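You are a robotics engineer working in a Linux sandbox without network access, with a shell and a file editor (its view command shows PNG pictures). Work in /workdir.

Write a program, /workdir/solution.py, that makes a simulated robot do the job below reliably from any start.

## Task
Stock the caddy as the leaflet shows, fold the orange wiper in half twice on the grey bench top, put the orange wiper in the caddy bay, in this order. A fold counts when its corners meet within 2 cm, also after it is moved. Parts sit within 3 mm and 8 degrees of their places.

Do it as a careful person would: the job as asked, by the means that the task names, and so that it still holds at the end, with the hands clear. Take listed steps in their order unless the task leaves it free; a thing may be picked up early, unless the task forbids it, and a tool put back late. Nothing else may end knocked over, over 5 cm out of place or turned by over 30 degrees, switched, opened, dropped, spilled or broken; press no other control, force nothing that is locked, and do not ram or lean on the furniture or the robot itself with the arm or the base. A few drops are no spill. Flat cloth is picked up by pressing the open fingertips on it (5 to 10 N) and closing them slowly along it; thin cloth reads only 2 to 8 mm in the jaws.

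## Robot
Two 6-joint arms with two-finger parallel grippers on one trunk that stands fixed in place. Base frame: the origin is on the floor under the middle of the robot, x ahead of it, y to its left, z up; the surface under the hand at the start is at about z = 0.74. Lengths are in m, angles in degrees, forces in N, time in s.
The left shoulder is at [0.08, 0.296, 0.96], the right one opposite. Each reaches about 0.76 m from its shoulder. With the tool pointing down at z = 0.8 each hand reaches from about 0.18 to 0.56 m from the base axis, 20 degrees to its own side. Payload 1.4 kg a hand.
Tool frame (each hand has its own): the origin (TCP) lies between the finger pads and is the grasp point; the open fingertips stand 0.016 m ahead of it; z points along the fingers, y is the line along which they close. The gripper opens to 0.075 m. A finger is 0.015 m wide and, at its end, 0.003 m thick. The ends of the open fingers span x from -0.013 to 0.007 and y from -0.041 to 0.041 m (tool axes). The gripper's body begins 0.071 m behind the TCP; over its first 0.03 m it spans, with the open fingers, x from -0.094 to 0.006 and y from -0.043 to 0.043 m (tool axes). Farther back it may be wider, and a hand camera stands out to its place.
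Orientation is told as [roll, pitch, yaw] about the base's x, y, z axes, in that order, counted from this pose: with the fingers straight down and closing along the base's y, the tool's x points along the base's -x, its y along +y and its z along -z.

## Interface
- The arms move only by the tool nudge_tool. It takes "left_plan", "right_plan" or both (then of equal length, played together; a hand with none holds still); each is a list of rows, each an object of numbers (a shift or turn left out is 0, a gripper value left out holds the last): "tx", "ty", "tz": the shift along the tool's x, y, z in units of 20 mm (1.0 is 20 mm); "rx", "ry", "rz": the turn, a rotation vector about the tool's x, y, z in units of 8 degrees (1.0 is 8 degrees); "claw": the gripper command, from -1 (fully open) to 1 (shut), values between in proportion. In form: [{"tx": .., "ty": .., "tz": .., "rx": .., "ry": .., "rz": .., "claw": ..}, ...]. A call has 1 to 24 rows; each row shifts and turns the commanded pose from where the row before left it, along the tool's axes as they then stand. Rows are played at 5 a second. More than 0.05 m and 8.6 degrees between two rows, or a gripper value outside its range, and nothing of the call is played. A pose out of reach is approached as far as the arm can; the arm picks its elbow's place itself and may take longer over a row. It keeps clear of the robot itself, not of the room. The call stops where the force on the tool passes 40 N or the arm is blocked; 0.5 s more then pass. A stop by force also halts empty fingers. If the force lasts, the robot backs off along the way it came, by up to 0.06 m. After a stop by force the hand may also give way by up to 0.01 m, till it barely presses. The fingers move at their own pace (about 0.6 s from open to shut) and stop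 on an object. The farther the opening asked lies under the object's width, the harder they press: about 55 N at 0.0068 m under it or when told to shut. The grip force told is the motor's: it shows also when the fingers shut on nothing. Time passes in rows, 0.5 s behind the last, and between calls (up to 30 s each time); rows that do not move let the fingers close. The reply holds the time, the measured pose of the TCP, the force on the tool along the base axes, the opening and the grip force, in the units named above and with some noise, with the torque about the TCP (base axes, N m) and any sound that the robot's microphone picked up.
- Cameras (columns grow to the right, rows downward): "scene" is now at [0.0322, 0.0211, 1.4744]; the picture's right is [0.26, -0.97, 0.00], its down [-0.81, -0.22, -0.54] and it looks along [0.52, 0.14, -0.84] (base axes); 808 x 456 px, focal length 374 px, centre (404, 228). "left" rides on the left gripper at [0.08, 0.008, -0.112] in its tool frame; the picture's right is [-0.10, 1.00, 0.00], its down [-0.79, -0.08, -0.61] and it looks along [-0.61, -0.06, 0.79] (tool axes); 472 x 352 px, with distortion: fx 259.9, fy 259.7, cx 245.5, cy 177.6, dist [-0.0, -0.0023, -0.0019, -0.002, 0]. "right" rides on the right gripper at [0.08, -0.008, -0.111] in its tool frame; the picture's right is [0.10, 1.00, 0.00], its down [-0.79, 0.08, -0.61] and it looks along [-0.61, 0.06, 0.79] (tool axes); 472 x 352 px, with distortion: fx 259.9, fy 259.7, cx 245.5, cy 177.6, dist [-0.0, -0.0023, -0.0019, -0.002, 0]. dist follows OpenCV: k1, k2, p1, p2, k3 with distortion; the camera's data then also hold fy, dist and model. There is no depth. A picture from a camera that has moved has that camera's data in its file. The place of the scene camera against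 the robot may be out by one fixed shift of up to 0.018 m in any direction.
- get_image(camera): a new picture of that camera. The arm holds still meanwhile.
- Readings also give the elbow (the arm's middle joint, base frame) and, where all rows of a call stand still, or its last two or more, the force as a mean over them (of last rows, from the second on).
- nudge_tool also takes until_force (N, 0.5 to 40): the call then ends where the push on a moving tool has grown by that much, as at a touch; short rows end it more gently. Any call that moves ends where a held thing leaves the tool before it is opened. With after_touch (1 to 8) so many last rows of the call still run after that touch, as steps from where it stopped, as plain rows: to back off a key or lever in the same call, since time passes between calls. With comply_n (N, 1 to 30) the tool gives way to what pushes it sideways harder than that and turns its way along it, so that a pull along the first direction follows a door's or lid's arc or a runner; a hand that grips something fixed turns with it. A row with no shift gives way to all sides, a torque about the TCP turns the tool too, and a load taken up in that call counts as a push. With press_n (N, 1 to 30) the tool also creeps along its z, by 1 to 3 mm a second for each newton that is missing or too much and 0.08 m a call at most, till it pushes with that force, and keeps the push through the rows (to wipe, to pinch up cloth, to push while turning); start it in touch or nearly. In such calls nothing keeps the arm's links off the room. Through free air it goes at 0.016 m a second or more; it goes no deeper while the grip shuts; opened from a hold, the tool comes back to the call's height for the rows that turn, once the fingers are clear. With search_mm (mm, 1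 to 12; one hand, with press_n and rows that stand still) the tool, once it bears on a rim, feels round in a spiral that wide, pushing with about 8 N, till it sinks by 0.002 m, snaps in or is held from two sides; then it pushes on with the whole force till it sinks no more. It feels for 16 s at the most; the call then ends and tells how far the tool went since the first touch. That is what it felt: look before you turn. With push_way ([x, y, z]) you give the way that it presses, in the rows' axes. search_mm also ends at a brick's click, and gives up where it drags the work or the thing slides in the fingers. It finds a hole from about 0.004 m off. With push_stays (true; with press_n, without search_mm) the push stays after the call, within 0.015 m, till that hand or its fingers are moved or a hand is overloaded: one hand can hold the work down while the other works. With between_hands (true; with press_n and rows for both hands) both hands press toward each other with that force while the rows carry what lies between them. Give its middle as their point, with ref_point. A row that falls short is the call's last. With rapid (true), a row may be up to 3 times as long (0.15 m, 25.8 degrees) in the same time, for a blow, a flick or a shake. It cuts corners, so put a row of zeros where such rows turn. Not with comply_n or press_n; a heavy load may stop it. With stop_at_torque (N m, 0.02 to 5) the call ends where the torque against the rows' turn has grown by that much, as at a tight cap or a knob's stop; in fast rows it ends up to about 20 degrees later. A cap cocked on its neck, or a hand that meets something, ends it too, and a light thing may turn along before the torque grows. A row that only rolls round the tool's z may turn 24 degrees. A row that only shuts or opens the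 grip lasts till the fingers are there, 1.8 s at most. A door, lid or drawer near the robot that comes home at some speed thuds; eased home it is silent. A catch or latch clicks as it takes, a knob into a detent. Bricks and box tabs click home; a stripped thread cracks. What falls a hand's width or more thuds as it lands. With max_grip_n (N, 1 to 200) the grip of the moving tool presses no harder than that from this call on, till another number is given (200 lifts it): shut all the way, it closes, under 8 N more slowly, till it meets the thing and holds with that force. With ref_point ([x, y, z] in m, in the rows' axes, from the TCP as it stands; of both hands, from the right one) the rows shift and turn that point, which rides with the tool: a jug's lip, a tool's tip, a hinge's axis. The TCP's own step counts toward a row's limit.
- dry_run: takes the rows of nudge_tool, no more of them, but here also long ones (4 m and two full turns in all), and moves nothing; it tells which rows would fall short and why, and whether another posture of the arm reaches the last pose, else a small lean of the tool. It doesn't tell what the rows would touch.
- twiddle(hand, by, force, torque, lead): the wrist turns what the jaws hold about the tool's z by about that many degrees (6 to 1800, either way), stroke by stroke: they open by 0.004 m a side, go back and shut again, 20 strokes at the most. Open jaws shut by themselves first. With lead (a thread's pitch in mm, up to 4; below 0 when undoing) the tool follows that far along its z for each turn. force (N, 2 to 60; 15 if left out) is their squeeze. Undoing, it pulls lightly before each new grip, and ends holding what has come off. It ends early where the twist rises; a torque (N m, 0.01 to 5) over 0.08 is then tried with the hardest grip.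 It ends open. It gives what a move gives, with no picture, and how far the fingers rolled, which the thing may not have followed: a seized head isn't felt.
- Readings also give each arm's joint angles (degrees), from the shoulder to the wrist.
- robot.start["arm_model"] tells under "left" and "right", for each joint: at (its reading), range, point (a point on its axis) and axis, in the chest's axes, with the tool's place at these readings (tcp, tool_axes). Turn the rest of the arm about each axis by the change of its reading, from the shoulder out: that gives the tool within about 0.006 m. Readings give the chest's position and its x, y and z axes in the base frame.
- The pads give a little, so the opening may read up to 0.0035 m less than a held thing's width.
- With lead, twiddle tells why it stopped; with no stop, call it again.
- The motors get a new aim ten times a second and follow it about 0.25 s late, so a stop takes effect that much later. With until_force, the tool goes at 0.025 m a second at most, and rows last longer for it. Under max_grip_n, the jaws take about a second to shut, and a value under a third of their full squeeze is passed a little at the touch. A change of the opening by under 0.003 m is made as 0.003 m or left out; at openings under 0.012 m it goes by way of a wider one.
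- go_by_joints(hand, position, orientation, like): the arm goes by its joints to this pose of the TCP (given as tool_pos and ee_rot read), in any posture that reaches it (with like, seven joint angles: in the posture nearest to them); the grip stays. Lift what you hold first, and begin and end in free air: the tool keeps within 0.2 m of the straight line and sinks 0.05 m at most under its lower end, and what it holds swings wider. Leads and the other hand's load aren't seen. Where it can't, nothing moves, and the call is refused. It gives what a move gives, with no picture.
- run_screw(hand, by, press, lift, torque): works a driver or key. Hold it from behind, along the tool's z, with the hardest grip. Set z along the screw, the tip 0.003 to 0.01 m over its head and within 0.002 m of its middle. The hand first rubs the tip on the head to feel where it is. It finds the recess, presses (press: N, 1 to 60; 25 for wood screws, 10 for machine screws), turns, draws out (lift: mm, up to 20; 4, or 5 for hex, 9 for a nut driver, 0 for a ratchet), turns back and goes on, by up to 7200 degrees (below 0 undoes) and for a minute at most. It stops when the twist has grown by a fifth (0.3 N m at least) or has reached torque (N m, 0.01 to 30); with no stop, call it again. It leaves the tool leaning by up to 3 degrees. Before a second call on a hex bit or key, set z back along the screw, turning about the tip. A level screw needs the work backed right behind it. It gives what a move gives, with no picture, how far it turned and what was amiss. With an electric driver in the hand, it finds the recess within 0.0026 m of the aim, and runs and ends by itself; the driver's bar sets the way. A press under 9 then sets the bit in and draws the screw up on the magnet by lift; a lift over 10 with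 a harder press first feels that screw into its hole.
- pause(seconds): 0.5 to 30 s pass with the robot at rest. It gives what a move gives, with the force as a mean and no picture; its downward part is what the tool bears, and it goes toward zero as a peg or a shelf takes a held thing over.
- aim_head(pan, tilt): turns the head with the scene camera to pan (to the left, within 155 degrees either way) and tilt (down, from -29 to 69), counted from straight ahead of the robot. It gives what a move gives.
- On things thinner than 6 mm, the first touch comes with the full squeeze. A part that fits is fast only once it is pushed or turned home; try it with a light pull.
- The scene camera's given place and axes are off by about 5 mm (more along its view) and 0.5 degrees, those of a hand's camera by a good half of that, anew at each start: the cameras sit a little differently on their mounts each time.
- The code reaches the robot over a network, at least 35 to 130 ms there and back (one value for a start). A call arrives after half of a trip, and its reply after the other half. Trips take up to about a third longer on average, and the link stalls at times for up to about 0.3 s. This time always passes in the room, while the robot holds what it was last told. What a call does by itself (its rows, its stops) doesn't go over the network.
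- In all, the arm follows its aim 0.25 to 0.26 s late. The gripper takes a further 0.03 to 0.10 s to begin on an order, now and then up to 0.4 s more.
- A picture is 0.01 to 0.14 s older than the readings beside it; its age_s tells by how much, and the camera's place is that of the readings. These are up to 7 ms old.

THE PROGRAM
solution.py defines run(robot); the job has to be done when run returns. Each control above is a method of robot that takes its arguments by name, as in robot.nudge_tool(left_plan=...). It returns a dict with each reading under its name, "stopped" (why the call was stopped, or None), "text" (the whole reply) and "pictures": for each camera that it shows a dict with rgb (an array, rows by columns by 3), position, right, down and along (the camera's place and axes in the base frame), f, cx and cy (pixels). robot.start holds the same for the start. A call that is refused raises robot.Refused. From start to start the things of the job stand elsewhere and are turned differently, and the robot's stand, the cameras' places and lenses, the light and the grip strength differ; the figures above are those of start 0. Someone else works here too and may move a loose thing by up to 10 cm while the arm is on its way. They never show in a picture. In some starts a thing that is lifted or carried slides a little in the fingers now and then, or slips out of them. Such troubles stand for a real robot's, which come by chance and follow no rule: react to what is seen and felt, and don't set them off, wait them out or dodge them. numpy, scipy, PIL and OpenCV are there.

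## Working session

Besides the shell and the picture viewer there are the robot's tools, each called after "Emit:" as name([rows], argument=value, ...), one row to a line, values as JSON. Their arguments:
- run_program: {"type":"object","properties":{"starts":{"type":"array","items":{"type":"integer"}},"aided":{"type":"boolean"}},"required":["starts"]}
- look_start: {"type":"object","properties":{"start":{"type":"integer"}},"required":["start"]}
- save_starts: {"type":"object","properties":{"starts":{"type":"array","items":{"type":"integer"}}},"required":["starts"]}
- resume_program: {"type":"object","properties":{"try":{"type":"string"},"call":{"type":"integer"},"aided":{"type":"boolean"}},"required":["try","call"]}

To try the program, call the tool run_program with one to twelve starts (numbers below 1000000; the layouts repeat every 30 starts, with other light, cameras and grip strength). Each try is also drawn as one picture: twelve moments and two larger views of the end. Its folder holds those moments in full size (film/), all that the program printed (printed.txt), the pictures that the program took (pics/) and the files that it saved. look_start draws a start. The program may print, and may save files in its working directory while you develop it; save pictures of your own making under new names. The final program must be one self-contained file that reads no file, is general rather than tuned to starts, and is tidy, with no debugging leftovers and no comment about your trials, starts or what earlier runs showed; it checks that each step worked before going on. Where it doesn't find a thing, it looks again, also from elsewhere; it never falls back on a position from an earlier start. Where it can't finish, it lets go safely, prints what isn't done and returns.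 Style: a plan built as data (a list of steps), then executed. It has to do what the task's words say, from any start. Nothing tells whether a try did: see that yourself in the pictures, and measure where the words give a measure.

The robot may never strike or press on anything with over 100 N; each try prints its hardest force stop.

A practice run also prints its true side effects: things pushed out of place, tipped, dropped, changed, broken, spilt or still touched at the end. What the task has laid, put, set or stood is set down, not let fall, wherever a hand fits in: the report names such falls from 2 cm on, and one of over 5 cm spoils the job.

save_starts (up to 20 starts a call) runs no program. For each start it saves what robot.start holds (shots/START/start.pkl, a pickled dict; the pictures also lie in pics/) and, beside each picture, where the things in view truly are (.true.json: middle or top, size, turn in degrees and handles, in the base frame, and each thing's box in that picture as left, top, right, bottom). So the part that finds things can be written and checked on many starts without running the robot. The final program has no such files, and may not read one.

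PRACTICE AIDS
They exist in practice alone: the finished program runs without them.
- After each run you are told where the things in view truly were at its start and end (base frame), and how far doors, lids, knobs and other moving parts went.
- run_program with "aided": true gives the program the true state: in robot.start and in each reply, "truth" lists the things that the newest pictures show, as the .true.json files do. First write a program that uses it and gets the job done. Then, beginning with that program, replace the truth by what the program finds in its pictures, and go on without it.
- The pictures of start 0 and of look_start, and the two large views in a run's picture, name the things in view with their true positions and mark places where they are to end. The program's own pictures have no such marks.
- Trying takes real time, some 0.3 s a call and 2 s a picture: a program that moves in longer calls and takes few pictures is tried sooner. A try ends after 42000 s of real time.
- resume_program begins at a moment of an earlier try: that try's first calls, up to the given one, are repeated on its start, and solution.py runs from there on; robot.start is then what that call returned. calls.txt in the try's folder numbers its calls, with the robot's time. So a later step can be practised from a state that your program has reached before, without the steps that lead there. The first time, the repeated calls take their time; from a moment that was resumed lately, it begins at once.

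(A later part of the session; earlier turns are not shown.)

View /workdir/view/v.png

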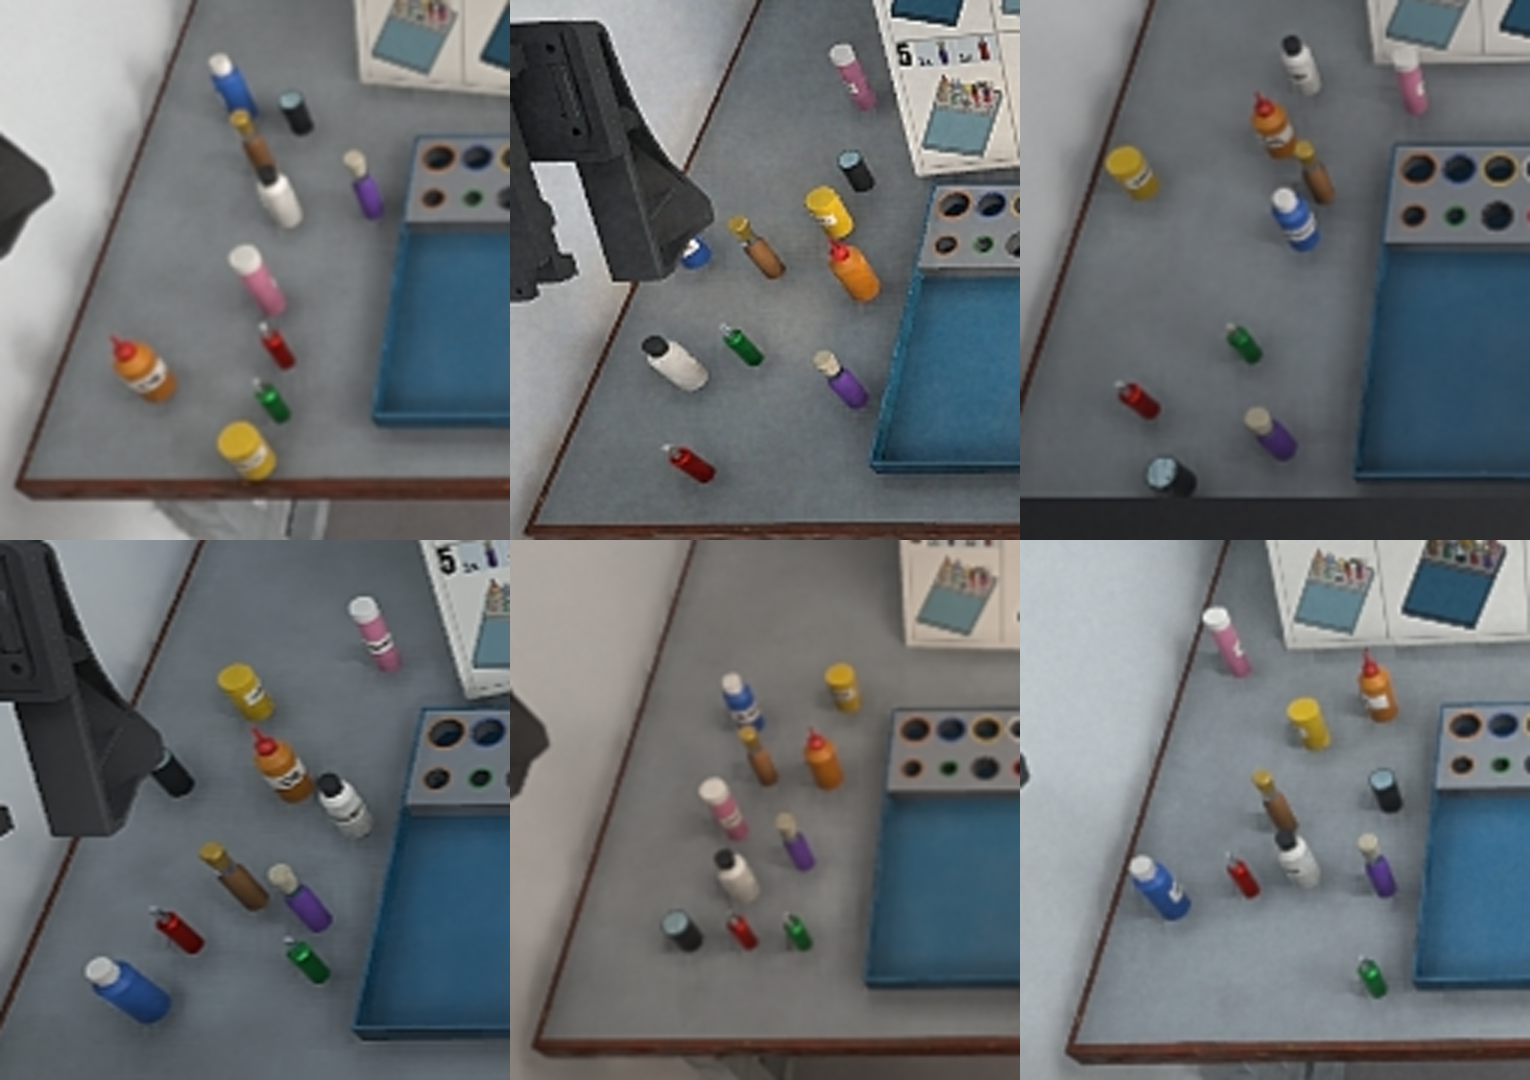

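```bash
cd /workdir/dev; cat > q3.py <<'E'
from q1 import *
from collections import defaultdict
D=defaultdict(list)
def take(v,P,typ):
    b=bench_colour(v) if typ=='s' else BC
    maps=PaintMaps(v,b)
    for p in P:
        others=[q for q in P if np.linalg.norm(q.foot-v.eye)<np.linalg.norm(p.foot-v.eye)]
        hid=cover(v,v.pose,None if typ=='s' else (v.tool,v.opening),others); k=p.kind
        if typ=='s':
            ch=Chart(p.foot-0.01,p.foot+0.01,0.001); F=ch.points(BENCH_Z).reshape(-1,3); p=Part(k,F[match_part(maps,k,F,UP).argmax()])
        else:
            if np.linalg.norm(p.foot-v.eye)>0.35 or not v.inside(v.project(p.middle[None]),20).all(): continue
            p,sh=fit_part(p,[(v,v.pose,hid)],standing_on(BENCH_Z))
            if sh<0.6: continue
        tw,sd,st=across_view(p.foot,p.axis,v.eye,.03)
        for i,((lo,a,_),(hi,b2,paint)) in enumerate(zip(k.shape,k.shape[1:])):
            if i==0 or (hi-lo<5 and b2>0): continue
            hs=[(lo+hi)/2] if i!=1 else [h for h in np.linspace(lo+3,hi-3,6) if not k.label[0]-1<h<k.label[1]+1]
            if not hs or (b2==0 and a<5): continue
            pts=np.array([p.foot+UP*h/1000+(a+b2)/2000*(np.cos(t)*tw+np.sin(t)*sd) for h in hs for t in (-.5,0,.5)]); uv=v.project(pts); ok=v.inside(uv)&~hid(uv)
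            if ok.any(): D[k.name,i,paint,typ].append(v.sample(uv,maps.features)[ok].mean(0))
for run in RUNS:
    v=load_view(f'../runs/{run}/v000_scene.pkl'); v.pose=v.given; M=to_mine(run,v.truth,find_caddy(v))
    take(v,[true_part(k,v.truth,M) for k in KINDS if k.name in v.truth],'s')
for run in ['007_start25','007_start26','007_start3','007_start5','007_start6','007_start9']:
    vs=[load_view(f) for f in sorted(glob.glob(f'../runs/{run}/v*_left.pkl'))]; M=to_mine(run,vs[-1].truth); P=[true_part(k,vs[-1].truth,M) for k in KINDS]
    print(run,[np.round(bench_colour(v)).astype(int).tolist() for v in vs[7:13]])
    for v in vs[7:]:
        v.arms_in_view=[]; BC=bench_colour(v); take(v,P,'h')
for key in sorted(D):
    a=np.array(D[key]); m=np.median(a,0); rgb=np.exp(m[:3]+m[3]+np.log(148))-20
    print(key,len(a),np.round(rgb).astype(int),PAINTS.get(key[2]),'sd',np.round(1.48*np.median(np.abs(a-m),0),2))
E
python3 q3.py
```

```text
007_start25 [[123, 131, 137], [136, 144, 152], [122, 130, 136], [116, 123, 129], [143, 151, 158], [133, 141, 148]]
007_start26 [[99, 105, 114], [94, 100, 108], [97, 103, 111], [101, 107, 115], [100, 106, 115], [102, 108, 117]]
007_start3 [[109, 112, 111], [-9223372036854775808, -9223372036854775808, -9223372036854775808], [114, 118, 118], [108, 111, 111], [122, 126, 126], [107, 110, 110]]
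007_start5 [[76, 81, 82], [54, 55, 51], [60, 61, 61], [62, 63, 63], [-9223372036854775808, -9223372036854775808, -9223372036854775808], [66, 68, 69]]
007_start6 [[94, 102, 109], [-9223372036854775808, -9223372036854775808, -9223372036854775808], [90, 97, 104], [85, 92, 99], [84, 91, 97], [88, 95, 102]]
007_start9 [[105, 104, 103], [109, 108, 107], [141, 140, 140], [104, 101, 101], [111, 110, 108], [100, 99, 98]]
('brass brush', 1, 'brown', 'h') 15 [89 61 41] (125, 72, 38) sd [0.03 0.   0.03 0.07]
('brass brush', 1, 'brown', 's') 14 [113  79  54] (125, 72, 38) sd [0.02 0.   0.02 0.12]
('brass brush', 2, 'brown', 'h') 15 [118  81  54] (125, 72, 38) sd [0.03 0.01 0.04 0.12]
('brass brush', 2, 'brown', 's') 14 [126  96  75] (125, 72, 38) sd [0.03 0.   0.03 0.05]
('brass brush', 3, None, 'h') 16 [109 104 101] None sd [0.02 0.   0.01 0.08]
('brass brush', 3, None, 's') 14 [110  94  73] None sd [0.03 0.01 0.04 0.04]
('brass brush', 4, 'gold', 'h') 16 [125  97  40] (165, 125, 35) sd [0.02 0.01 0.02 0.09]
('brass brush', 4, 'gold', 's') 14 [126 101  50] (165, 125, 35) sd [0.02 0.01 0.03 0.1 ]
('brass brush', 6, 'gold', 'h') 14 [176 140  62] (165, 125, 35) sd [0.01 0.01 0.02 0.07]
('brass brush', 6, 'gold', 's') 14 [169 136  65] (165, 125, 35) sd [0.04 0.02 0.06 0.05]
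('bristle brush', 1, 'purple', 'h') 9 [66 45 89] (85, 40, 125) sd [0.01 0.02 0.01 0.11]
('bristle brush', 1, 'purple', 's') 14 [ 91  62 121] (85, 40, 125) sd [0.01 0.01 0.01 0.03]
('bristle brush', 2, 'purple', 'h') 8 [ 83  54 113] (85, 40, 125) sd [0.   0.01 0.01 0.06]
('bristle brush', 2, 'purple', 's') 14 [100  73 129] (85, 40, 125) sd [0.01 0.03 0.03 0.04]
('bristle brush', 3, None, 'h') 8 [ 93  92 100] None sd [0.01 0.01 0.01 0.07]
('bristle brush', 3, None, 's') 14 [104  94 107] None sd [0.02 0.05 0.07 0.04]
('bristle brush', 4, 'beige', 'h') 7 [121 110  93] (165, 145, 115) sd [0.01 0.   0.01 0.09]
('bristle brush', 4, 'beige', 's') 14 [160 150 133] (165, 145, 115) sd [0.01 0.   0.01 0.06]
('bristle brush', 6, 'beige', 'h') 7 [156 142 120] (165, 145, 115) sd [0.01 0.   0.   0.09]
('bristle brush', 6, 'beige', 's') 14 [188 173 147] (165, 145, 115) sd [0.01 0.   0.01 0.04]
('go gauge', 1, 'green', 'h') 17 [20 75 35] (18, 100, 35) sd [0.03 0.05 0.02 0.04]
('go gauge', 1, 'green', 's') 14 [32 81 44] (18, 100, 35) sd [0.03 0.03 0.01 0.05]
('go gauge', 4, None, 'h') 17 [ 95 101  93] None sd [0.04 0.04 0.02 0.15]
('go gauge', 4, None, 's') 14 [102 111 104] None sd [0.03 0.03 0.03 0.17]
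('grease pot', 1, 'yellow', 'h') 5 [141 109  26] (180, 140, 20) sd [0.11 0.05 0.16 0.01]
('grease pot', 1, 'yellow', 's') 14 [139 110  38] (180, 140, 20) sd [0.05 0.04 0.09 0.05]
('grease pot', 3, 'yellow', 'h') 4 [186 144  32] (180, 140, 20) sd [0.01 0.01 0.02 0.02]
('grease pot', 3, 'yellow', 's') 14 [184 147  43] (180, 140, 20) sd [0.07 0.04 0.11 0.09]
('grease pot', 4, 'yellow', 'h') 4 [218 173  48] (180, 140, 20) sd [0.01 0.02 0.03 0.04]
('grease pot', 4, 'yellow', 's') 14 [214 170  46] (180, 140, 20) sd [0.02 0.02 0.04 0.03]
('loupe', 1, 'black', 'h') 16 [-9223372036854775808 -9223372036854775808 -9223372036854775808] (35, 34, 34) sd [nan nan nan nan]
('loupe', 1, 'black', 's') 14 [40 40 41] (35, 34, 34) sd [0.01 0.   0.01 0.11]
('loupe', 3, 'lens', 'h') 16 [-9223372036854775808 -9223372036854775808 -9223372036854775808] (140, 160, 170) sd [nan nan nan nan]
('loupe', 3, 'lens', 's') 14 [143 160 164] (140, 160, 170) sd [0.01 0.   0.01 0.05]
('no-go gauge', 1, 'red', 'h') 14 [107  17  13] (145, 22, 22) sd [0.06 0.03 0.04 0.07]
('no-go gauge', 1, 'red', 's') 14 [105  28  25] (145, 22, 22) sd [0.05 0.03 0.02 0.04]
('no-go gauge', 4, None, 'h') 14 [102  92  89] None sd [0.02 0.01 0.04 0.06]
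('no-go gauge', 4, None, 's') 14 [114  98  98] None sd [0.03 0.01 0.02 0.12]
('oil bottle', 1, 'orange', 'h') 21 [133  78  30] (175, 90, 25) sd [0.05 0.03 0.08 0.1 ]
('oil bottle', 1, 'orange', 's') 14 [145  90  41] (175, 90, 25) sd [0.03 0.01 0.04 0.11]
('oil bottle', 2, 'orange', 'h') 21 [192 115  50] (175, 90, 25) sd [0.04 0.02 0.04 0.1 ]
('oil bottle', 2, 'orange', 's') 14 [205 124  60] (175, 90, 25) sd [0.02 0.01 0.02 0.03]
('oil bottle', 3, 'red', 'h') 20 [149  36  29] (145, 22, 22) sd [0.06 0.03 0.04 0.1 ]
('oil bottle', 3, 'red', 's') 14 [176  59  39] (145, 22, 22) sd [0.05 0.04 0.06 0.06]
('oil bottle', 5, 'red', 'h') 18 [156  48  44] (145, 22, 22) sd [0.07 0.03 0.04 0.1 ]
('oil bottle', 5, 'red', 's') 14 [143  73  71] (145, 22, 22) sd [0.08 0.04 0.04 0.06]
('polish bottle', 1, 'white', 'h') 7 [196 184 175] (195, 188, 180) sd [0.   0.   0.   0.16]
('polish bottle', 1, 'white', 's') 14 [178 170 161] (195, 188, 180) sd [0.01 0.   0.01 0.07]
('polish bottle', 2, 'white', 'h') 7 [229 216 206] (195, 188, 180) sd [0.01 0.   0.   0.07]
('polish bottle', 2, 'white', 's') 14 [218 208 199] (195, 188, 180) sd [0.   0.   0.01 0.07]
('polish bottle', 3, 'black', 'h') 7 [49 48 48] (35, 34, 34) sd [0.01 0.   0.01 0.08]
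('polish bottle', 3, 'black', 's') 14 [54 52 51] (35, 34, 34) sd [0.02 0.01 0.02 0.09]
('polish bottle', 4, 'black', 'h') 7 [59 59 60] (35, 34, 34) sd [0.01 0.   0.01 0.03]
('polish bottle', 4, 'black', 's') 14 [54 54 54] (35, 34, 34) sd [0.02 0.   0.01 0.02]
('spirit bottle', 1, 'blue', 'h') 10 [-9223372036854775808 -9223372036854775808 -9223372036854775808] (40, 75, 160) sd [nan nan nan nan]
('spirit bottle', 1, 'blue', 's') 14 [ 49  74 119] (40, 75, 160) sd [0.03 0.01 0.03 0.12]
('spirit bottle', 2, 'blue', 'h') 10 [-9223372036854775808 -9223372036854775808 -9223372036854775808] (40, 75, 160) sd [nan nan nan nan]
('spirit bottle', 2, 'blue', 's') 14 [ 75 101 153] (40, 75, 160) sd [0.04 0.   0.04 0.08]
('spirit bottle', 3, 'white', 'h') 10 [-9223372036854775808 -9223372036854775808 -9223372036854775808] (195, 188, 180) sd [nan nan nan nan]
('spirit bottle', 3, 'white', 's') 14 [197 190 187] (195, 188, 180) sd [0.01 0.   0.01 0.09]
('spirit bottle', 4, 'white', 'h') 10 [-9223372036854775808 -9223372036854775808 -9223372036854775808] (195, 188, 180) sd [nan nan nan nan]
('spirit bottle', 4, 'white', 's') 14 [207 197 187] (195, 188, 180) sd [0.01 0.   0.01 0.06]
('swab tube', 1, 'pink', 'h') 5 [132  81  95] (185, 90, 125) sd [0.03 0.01 0.01 0.2 ]
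('swab tube', 1, 'pink', 's') 14 [154 102 115] (185, 90, 125) sd [0.01 0.01 0.01 0.04]
('swab tube', 3, 'white', 'h') 4 [201 189 179] (195, 188, 180) sd [0.01 0.   0.   0.08]
('swab tube', 3, 'white', 's') 14 [216 196 190] (195, 188, 180) sd [0.01 0.01 0.01 0.05]
('swab tube', 4, 'white', 'h') 4 [218 207 196] (195, 188, 180) sd [0.   0.   0.   0.07]
('swab tube', 4, 'white', 's') 14 [222 212 201] (195, 188, 180) sd [0.01 0.   0.01 0.02]
numpy/_core/fromnumeric.py:3860: RuntimeWarning: Mean of empty slice.
  return _methods._mean(a, axis=axis, dtype=dtype,
numpy/_core/_methods.py:136: RuntimeWarning: invalid value encountered in divide
  ret = um.true_divide(
/workdir/dev/q3.py:28: RuntimeWarning: invalid value encountered in cast
  print(run,[np.round(bench_colour(v)).astype(int).tolist() for v in vs[7:13]])
/workdir/dev/q3.py:33: RuntimeWarning: invalid value encountered in cast
  print(key,len(a),np.round(rgb).astype(int),PAINTS.get(key[2]),'sd',np.round(1.48*np.median(np.abs(a-m),0),2))
```

```bash
cd /workdir/dev; python3 - <<'E'
import re
p='src/25_things.py'; s=open(p).read()
a=s.index('PAINTS = {'); b=s.index('}',a)+1
s=s[:a]+'''PAINTS = {
    "orange": (160, 94, 36), "blue": (50, 77, 132), "yellow": (175, 138, 33), "white": (200, 190, 181),
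    "pink": (145, 90, 106), "brown": (106, 72, 47), "green": (24, 78, 38), "black": (44, 44, 44),
    "red": (118, 25, 21), "purple": (80, 52, 107), "gold": (140, 110, 46), "beige": (155, 143, 122),
    "lens": (143, 160, 164),
}'''+s[b:]
open(p,'w').write(s)
p='src/30_deck.py'; s=open(p).read()
a=s.index('def bench_colour'); b=s.index('def blueness')
s=s[:a]+'''def bench_colour(view):
    """The colour of the bare bench, which takes up most of what is grey in the work area."""
    pixels = np.moveaxis(np.mgrid[:view.rgb.shape[1]:6, :view.rgb.shape[0]:6], 0, -1)
    on_bench = box_distance(view.on_plane(pixels, BENCH_Z)[..., :2], (0.25, -0.4), (0.7, 0.42)) < 0
    colours = view.sample(pixels)[on_bench if on_bench.sum() > 200 else ...].reshape(-1, 3)
    colours = colours[colours.sum(1) > 0.5 * np.percentile(colours.sum(1), 70)]
    strength = np.linalg.norm(tint(colours), axis=1)
    return np.median(colours[strength <= max(0.17, np.percentile(strength, 10))], 0)


'''+s[b:]
s=s.replace('tool_pose([0.28, 0.29 * SIDE[hand], 1.14], 0, 55)','tool_pose([0.28, 0.33 * SIDE[hand], 1.15], 0, 55)')
open(p,'w').write(s)
E
python3 build.py; cat > q4.py <<'E'
from q1 import *
for run in RUNS[:6]+RUNS[-3:]:
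    v=load_view(f'../runs/{run}/v000_scene.pkl'); v.pose=v.given; caddy=find_caddy(v); x,y=caddy[:2,3]; b=bench_colour(v)
    red=(tint(v.rgb)-tint(b))@unit(tint(PAINTS['brown'])); light=(brightness(v.rgb)-brightness(b))[...,0]
    ds=np.arange(0.35,0.40,0.003); P=np.array([[[x+a,y+d,BENCH_Z] for d in ds] for a in np.arange(-0.15,0.3,0.01)])
    f=lambda im:(100*np.median(v.sample(v.project(P),im),0)).astype(int)
    print(run,b,'\n L',f(red),f(light))
    ds=np.arange(0.165,0.215,0.003); P=np.array([[[x-d,y+a,BENCH_Z] for d in ds] for a in np.arange(-0.4,0.3,0.01)])
    print(' F',f(red),f(light))
E
python3 q4.py; grep -n "room.front" src/*.py
```

```text
120_start25 [107. 111. 115.] 
 L [ 0  0  0  0  0  0  0  0  0  3 12 23 15  6  3  3  3] [ -5  -7  -7  -7  -8  -9 -10 -15 -17 -16 -44 -82 -53  -3  -2  -1   1]
 F [0 1 1 1 1 1 1 1 1 1 1 1 1 1 1 1 1] [-69 -66 -66 -67 -67 -66 -66 -66 -66 -66 -65 -65 -65 -63 -63 -64 -64]
120_start3 [122. 125. 126.] 
 L [ 0  0  0  0  0  0  0  0  0  0  2  9 14  9  4  2  2] [  0   0   0  -1  -2  -3  -5  -6  -8  -9 -10 -35 -61 -25   6   9  10]
 F [ 0  0  0  0  0  0  0  0  0  2 12 32 40 41 40 36 21] [ -3  -1   0   1   0   0   2   2   2   2 -28 -59 -61 -69 -74 -75 -57]
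120_start5 [155.  154.5 151. ] 
 L [-4 -4 -4 -3 -4 -3 -3 -3 -1  5 17  9  2  0  0  0  0] [-27 -27 -28 -30 -32 -34 -36 -38 -36 -61 -99 -72 -20 -21 -20 -15 -12]
 F [-6 -6 -6 -6 -6 -7 -7 -7 -7 -5  1 19 31 38 28 25 13] [ -30  -30  -31  -31  -31  -29  -30  -30  -28  -29  -37  -81  -87 -105  -85  -88  -33]
120_start6 [104. 115. 121.] 
 L [-1 -1 -1 -1 -1 -1 -1 -1 -1  0  7 20 21  9  3  1  1] [-12 -12 -13 -13 -15 -16 -17 -19 -20 -19 -24 -87 -92 -20 -14 -12 -10]
 F [-1 -1 -1 -1 -1 -1 -1 -1  0  3 19 36 37 41 35 31 11] [-12 -13 -12 -10  -9  -9  -8  -8  -6  -7 -47 -69 -58 -87 -76 -91 -22]
120_start0 [138. 139. 147.] 
 L [-1 -1 -1 -1 -1 -1  0 -1 -1  0  1 12 29 21  6  2  1] [-10  -9  -9  -9 -10 -12 -13 -15 -17 -19 -18 -43 -91 -71 -19 -15 -11]
 F [ 0  0  0  0  0  0  0  0  0  0  3 31 40 38 39 31 15] [-13 -12 -10 -10  -9  -8  -7  -7  -7  -7  -7 -65 -66 -63 -94 -89 -53]
120_start10 [133. 141. 146.] 
 L [-1 -1 -1  0  0  0  0  0  0  1  6 14 11  5  3  2  2] [ -4  -4  -3  -5  -6  -8  -9 -11 -12 -15 -25 -61 -50 -13  -5  -1   2]
 F [ 0  0  0  0  0  0  0  0  0  2 13 30 37 40 40 30 18] [  2   2   2   3   3   4   7   8   7   2 -12 -43 -57 -81 -92 -89 -70]
120_start7 [109.  118.  123.5] 
 L [ 0  0  0  0  0  0  0  0  0  4  5 17 11  4  3  3  3] [ -9  -9  -9 -10 -12 -13 -15 -17 -18 -17 -64 -72 -63 -28 -11  -8  -2]
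 F [ 0  0  0  0  0  0  0  0  0  0  0 12 33 38 40 35 23] [-13 -12 -11 -10 -10  -9  -9  -9  -8  -7  -9 -20 -58 -72 -74 -84 -69]
007_start26 [ 96. 101. 107.] 
 L [ 0  0  0  0  0  0  0  0  3 16 29 15  5  3  3  3  3] [-11 -11 -12 -14 -14 -15 -17 -19 -19 -60 -94 -47  -9 -12  -8  -2   3]
 F [ 0  0  0  0  0  0  0  0  0 10 34 36 40 26 11  5  2] [  -9   -9   -9   -9  -10   -8   -8  -11  -13  -21  -71  -64 -102  -82  -45  -28  -61]
007_start9 [117. 114. 115.] 
 L [ 0  0  0  0  0  0  0  0  3 13 28 19  6  4  4  4  4] [ -3  -4  -5  -6  -8  -9 -12 -14 -13 -41 -88 -47   5   7   7  10  15]
 F [ 0  0  0  0  0  0  0  0  0  3 17 38 40 39 33 25  9] [ -5  -5  -4  -3  -4  -3  -3  -2  -4   0 -37 -65 -61 -69 -60 -61  -8]
src/62_handling.py:198:            inward = max(room.front + 0.15 - min(tip[0] for tip in holding.values()), 0) * level(0)
src/64_spreading.py:12:    return np.array([max(room.front + 0.015, 0.275), min(room.caddy[1, 3] - CADDY_HALF[1] - SIDE_GAP, 0), WIPER_Z])
src/64_spreading.py:18:    places[:, 0] = np.maximum(places[:, 0], max(room.front + 0.012, 0.262))
src/64_spreading.py:147:    return corner.blunt / 0.01 + abs(corner.angle - 90) / 20 + 0.03 / corner.lengths.min() + 5 * (corner.point[0] < room.front)
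src/66_folding.py:83:    if hem is None or min(corner[0] for corner in hem.corners.values()) < room.front + 0.008:
```

```bash
cd /workdir/dev; python3 - <<'E'
p='src/25_things.py'; s=open(p).read()
s=s.replace('''    @property
    def length(self):
        return self.heights[-1]

''','''    @property
    def length(self):
        return self.heights[-1]

    @property
    def shoulder(self):
        return self.heights[self.radii >= self.radius].max()

    def seat(self, caddy):
        return Part(self, at_height(carry(caddy, self.socket), BAY_Z), seated=True)

''')
s=s.replace('''    """Where a part is: the middle of its foot and the unit vector toward its top."""''','''    """Where a part is: the middle of its foot and the unit vector toward its top; sure if seen from close by."""''')
s=s.replace('''    seated: bool = False

''','''    seated: bool = False
    sure: bool = False

''')
s=s.replace('''        return Part(self.kind, carry(motion, self.foot), motion[:3, :3] @ self.axis)
''','''        return replace(self, foot=carry(motion, self.foot), axis=motion[:3, :3] @ self.axis)

    def frame(self, across=(0.5, 0.5, 0.7)):
        """A pose at the foot with z toward the top and y toward across; one for each row of across."""
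        x = unit(np.cross(across, self.axis))
        frame = np.tile(pose_of(self.foot), x.shape[:-1] + (1, 1))
        frame[..., :3, :3] = np.stack(np.broadcast_arrays(x, np.cross(self.axis, x), self.axis), -1)
        return frame

    def apart(self, other):
        """The most that a point of the part's axis lies from the same point of another place."""
        return max(np.linalg.norm(self.foot - other.foot + height * (self.axis - other.axis)) for height in (0, self.kind.length))
''')
s=s.replace('''        wide = kind.radii > kind.radius - 0.001
        stages = (kind.radii.max(), kind.heights[wide].max() + 0.003), (kind.radii[4:].max(), kind.length)
''','''        stages = (kind.radii.max(), min(kind.shoulder + 0.004, kind.length)), (kind.radii[3:].max(), kind.length)
''')
open(p,'w').write(s)

p='src/35_parts.py'; s=open(p).read()
a=s.index('def frame_about'); b=s.index('def edge_marks'); s=s[:a]+s[b:]
s=s.replace('frame_about(part)','part.frame()')
s=s.replace('''    def __init__(self, view, bench):
        self.view, self.maps = view, {}
        rgb = blurred(view.rgb, 0.7) * np.float32(128 / bench)''','''    def __init__(self, view):
        self.view, self.maps = view, {}
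        rgb = view.smooth * np.float32(128 / bench_colour(view))''')
s=s.replace("np.linalg.norm(hue) > 0.3 else 0.8","np.linalg.norm(hue) > 0.22 else 0.8")
a=s.index('def match_part'); b=s.index('def part_outline')
s=s[:a]+'''def match_part(maps, kind, feet, axis, hidden):
    """How well the kind's paints fit a view with its foot at each of these places: about 1 at best."""
    view = maps.view
    toward, side, steep = across_view(feet, axis, view.eye, kind.length / 2)

    def values(paint, spots):
        height, radius, angle = np.array(spots).T[..., None]
        points = feet[:, None] + axis * height + radius * (np.cos(angle) * toward[:, None] + np.sin(angle) * side[:, None])
        seen = ~hidden(points)
        return view.sample(view.project(points), maps[paint]) * seen, seen

    total, area = np.zeros((2, len(feet)))
    for (low, inner, _), (high, outer, paint) in zip(kind.shape, kind.shape[1:]):
        count = 1 + int((high - low) / 9)
        spots = [((low + s * (high - low)) / 1000, (inner + s * (outer - inner)) / 1000, angle)
                 for s in (np.arange(count) + 0.5) / count if not kind.label[0] < low + s * (high - low) < kind.label[1]
                 for angle in ((-0.6, 0, 0.6) if outer else (0, 1.6, 3.1, 4.7))]
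        if paint and spots:
            facing = (inner + outer) * (high - low) * np.sqrt(1 - steep**2) + np.pi / 2 * (inner**2 - outer**2) * steep
            facing = np.maximum(facing, 0) * (1 if paint == kind.paint else 2)
            fits, seen = values(paint, spots)
            total += facing * fits.mean(1)
            area += facing * (0.25 + 0.75 * seen.mean(1))
    blur = 2.5 * np.linalg.norm(view.eye - feet.mean(0)) / view.focal[0]
    beside = [(share * kind.heights[2], kind.radius + 0.002 + blur, angle)
              for share in (0.3, 0.6, 0.9) for angle in (-np.pi / 2, np.pi / 2)]
    return total / np.maximum(area, 1e-6) - 0.8 * np.maximum(values(kind.paint, beside)[0], 0).mean(1)


def best_match(maps, part, shifts, axes, hidden, pivot=0.0):
    """The best fitting of a part's places after shifts, with other axes about a height; and its score."""
    pivots = part.foot + pivot * part.axis + shifts
    scores = np.array([match_part(maps, part.kind, pivots - pivot * axis, axis, hidden) for axis in axes])
    turn, shift = np.unravel_index(scores.argmax(), scores.shape)
    return replace(part, foot=pivots[shift] - pivot * axes[turn], axis=axes[turn]), scores.max()


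'''+s[b:]
a=s.index('def part_outline')
s=s[:a]+'''def part_outline(part, view):
    """Points on a part's outline in a view, and the outward normals in the picture."""
    kind = part.kind
    toward, side, _ = across_view(part.foot, part.axis, view.eye, kind.length / 2)
    heights = np.concatenate([np.arange(low + 0.001, high - 0.0005, 0.002) for low, high, change in
                              zip(kind.heights, kind.heights[1:], np.diff(kind.radii)) if abs(change) < 0.002])
    heights, signs = np.tile(heights, 2)[:, None], np.repeat([-1, 1], len(heights))[:, None]
    radii = kind.radius_at(heights)
    outward = unit(signs * side + toward * radii / np.linalg.norm(np.cross(view.eye - part.foot, part.axis)))
    points = part.foot + heights * part.axis + radii * outward
    pixels, normals = image_normals(view, points, part.axis)
    normals *= np.sign(((view.project(points + 1e-3 * outward) - pixels) * normals).sum(1, keepdims=True))
    up = unit(view.project(part.middle) - view.project(part.foot))
    turns = np.radians(np.linspace(-60, 60, 13))[:, None]
    for rims, sign in ((slice(0, 2), -1), (slice(-3, -1), 1)):
        rim = rings_of(part, 72)[rims].reshape(-1, 3)
        ways = sign * (np.cos(turns) * up + np.sin(turns) * [up[1], -up[0]])
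        points, normals = np.r_[points, rim[(view.project(rim) @ ways.T).argmax(0)]], np.r_[normals, ways]
    return points, normals


def rings_of(part, count):
    """Points round each of the part's rims."""
    around = level(np.arange(count) * 360 / count)
    return carry(part.frame(), part.kind.heights[:, None, None] * UP + part.kind.radii[:, None, None] * around)


def edge_marks(view, pixels, normals, reach):
    """The sharpest change of colour along each normal, and whether there is one."""
    steps = np.arange(-reach, reach + 0.1, 0.5)
    inner, outer = (view.sample(pixels[:, None] + (steps + aside)[:, None] * normals[:, None], view.smooth)
                    for aside in (-0.8, 0.8))
    change = inner - outer
    change -= 0.5 * change.mean(-1, keepdims=True)
    offsets, strength, found = peaks(np.linalg.norm(change, axis=-1), steps)
    return pixels + offsets[:, None] * normals, found & (strength > 4)


def fit_part(view, part, hidden, prior):
    """Fit a part's outline to a view; returns the part and the share of its free outline that was seen.

    prior(part) gives the misses, in standard deviations, of what else is known.
    """
    for reach in (4, 3, 2, 1.5):
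        frame, (points, normals) = part.frame(), part_outline(part, view)
        seen, found = edge_marks(view, view.project(points), normals, reach)
        free = ~hidden(points)
        points, seen, normals = (each[found & free] for each in (carry(np.linalg.inv(frame), points), seen, normals))

        def placed(five):
            pose = frame @ small_motion(np.r_[five[:3] / 1000, np.radians(five[3:]), 0])
            return replace(part, foot=pose[:3, 3], axis=pose[:3, 2]), ((view.project(carry(pose, points)) - seen) * normals).sum(1)

        def misses(five):
            moved, edges = placed(five)
            return np.r_[np.sign(edges) * reach / 3 * np.sqrt(np.log1p((edges * 3 / reach) ** 2)), prior(moved)]

        part, edges = placed(least_squares(misses, np.zeros(5), max_nfev=10).x)
    return part, (np.abs(edges) < 1.0).sum() / max(free.sum(), 40)


def cover(view, parts=(), grow=2):
    """A test for points that lie outside a view, or in it where the camera's own fingers or these parts show."""
    mask = np.zeros(view.rgb.shape[:2], np.uint8)
    solids = [np.r_[low, high] for rings in (rings_of(part, 18) for part in parts) for low, high in zip(rings, rings[1:])]
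    if view.tool is not None:
        solids += [carry(view.tool, [(x, side * (view.opening / 2 + out), z) for z, far_x, thick in FINGER_SHAPE
                                     for x in (0.007, far_x) for out in (0, thick)]) for side in (-1, 1)]
        solids.append(carry(view.tool, list(product((-0.094, 0.008), (-0.06, 0.06), (-0.062, -0.1)))))
    for solid in solids:
        if ((solid - view.eye) @ view.pose[:3, 2] > 0.01).all():
            cv2.fillConvexPoly(mask, cv2.convexHull(np.round(view.project(solid)).astype(np.int32)), 1)
    mask = cv2.dilate(mask, np.ones((2 * grow + 1,) * 2, np.uint8))

    def hidden(points):
        pixels = view.project(points)
        return (view.sample(pixels, mask) > 0) | ~view.inside(pixels)

    return hidden


'''
open(p,'w').write(s)
p='src/60_wiper.py'; s=open(p).read()
s=s.replace('''        pixels = view.project(WIPER_CHART.points(z))
        self.seen = view.inside(pixels, 0)
        if view.tool is not None:
            self.seen &= ~cover(view, view.pose, (view.tool, view.opening), grow=3)(pixels)
''','''        pixels = view.project(WIPER_CHART.points(z))
        self.seen = ~cover(view, grow=3)(WIPER_CHART.points(z))
''')
a=s.index('def corners_seen'); s=s[:a]
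open(p,'w').write(s)
p='src/30_deck.py'; s=open(p).read()
s=s.replace('free = ~hidden(view.project(points, camera))','free = ~hidden(carry(view.pose @ np.linalg.inv(camera), points))')
open(p,'w').write(s)
E
grep -n "corners_seen\|cover(" src/*.py
```

```text
src/35_parts.py:140:def cover(view, parts=(), grow=2):
src/60_wiper.py:8:def wiper_cover(view):
src/60_wiper.py:55:        self.seen = ~cover(view, grow=3)(WIPER_CHART.points(z))
src/60_wiper.py:56:        mask = (view.sample(pixels, blurred(wiper_cover(view), 0.5)) > 0.5) & self.seen
```

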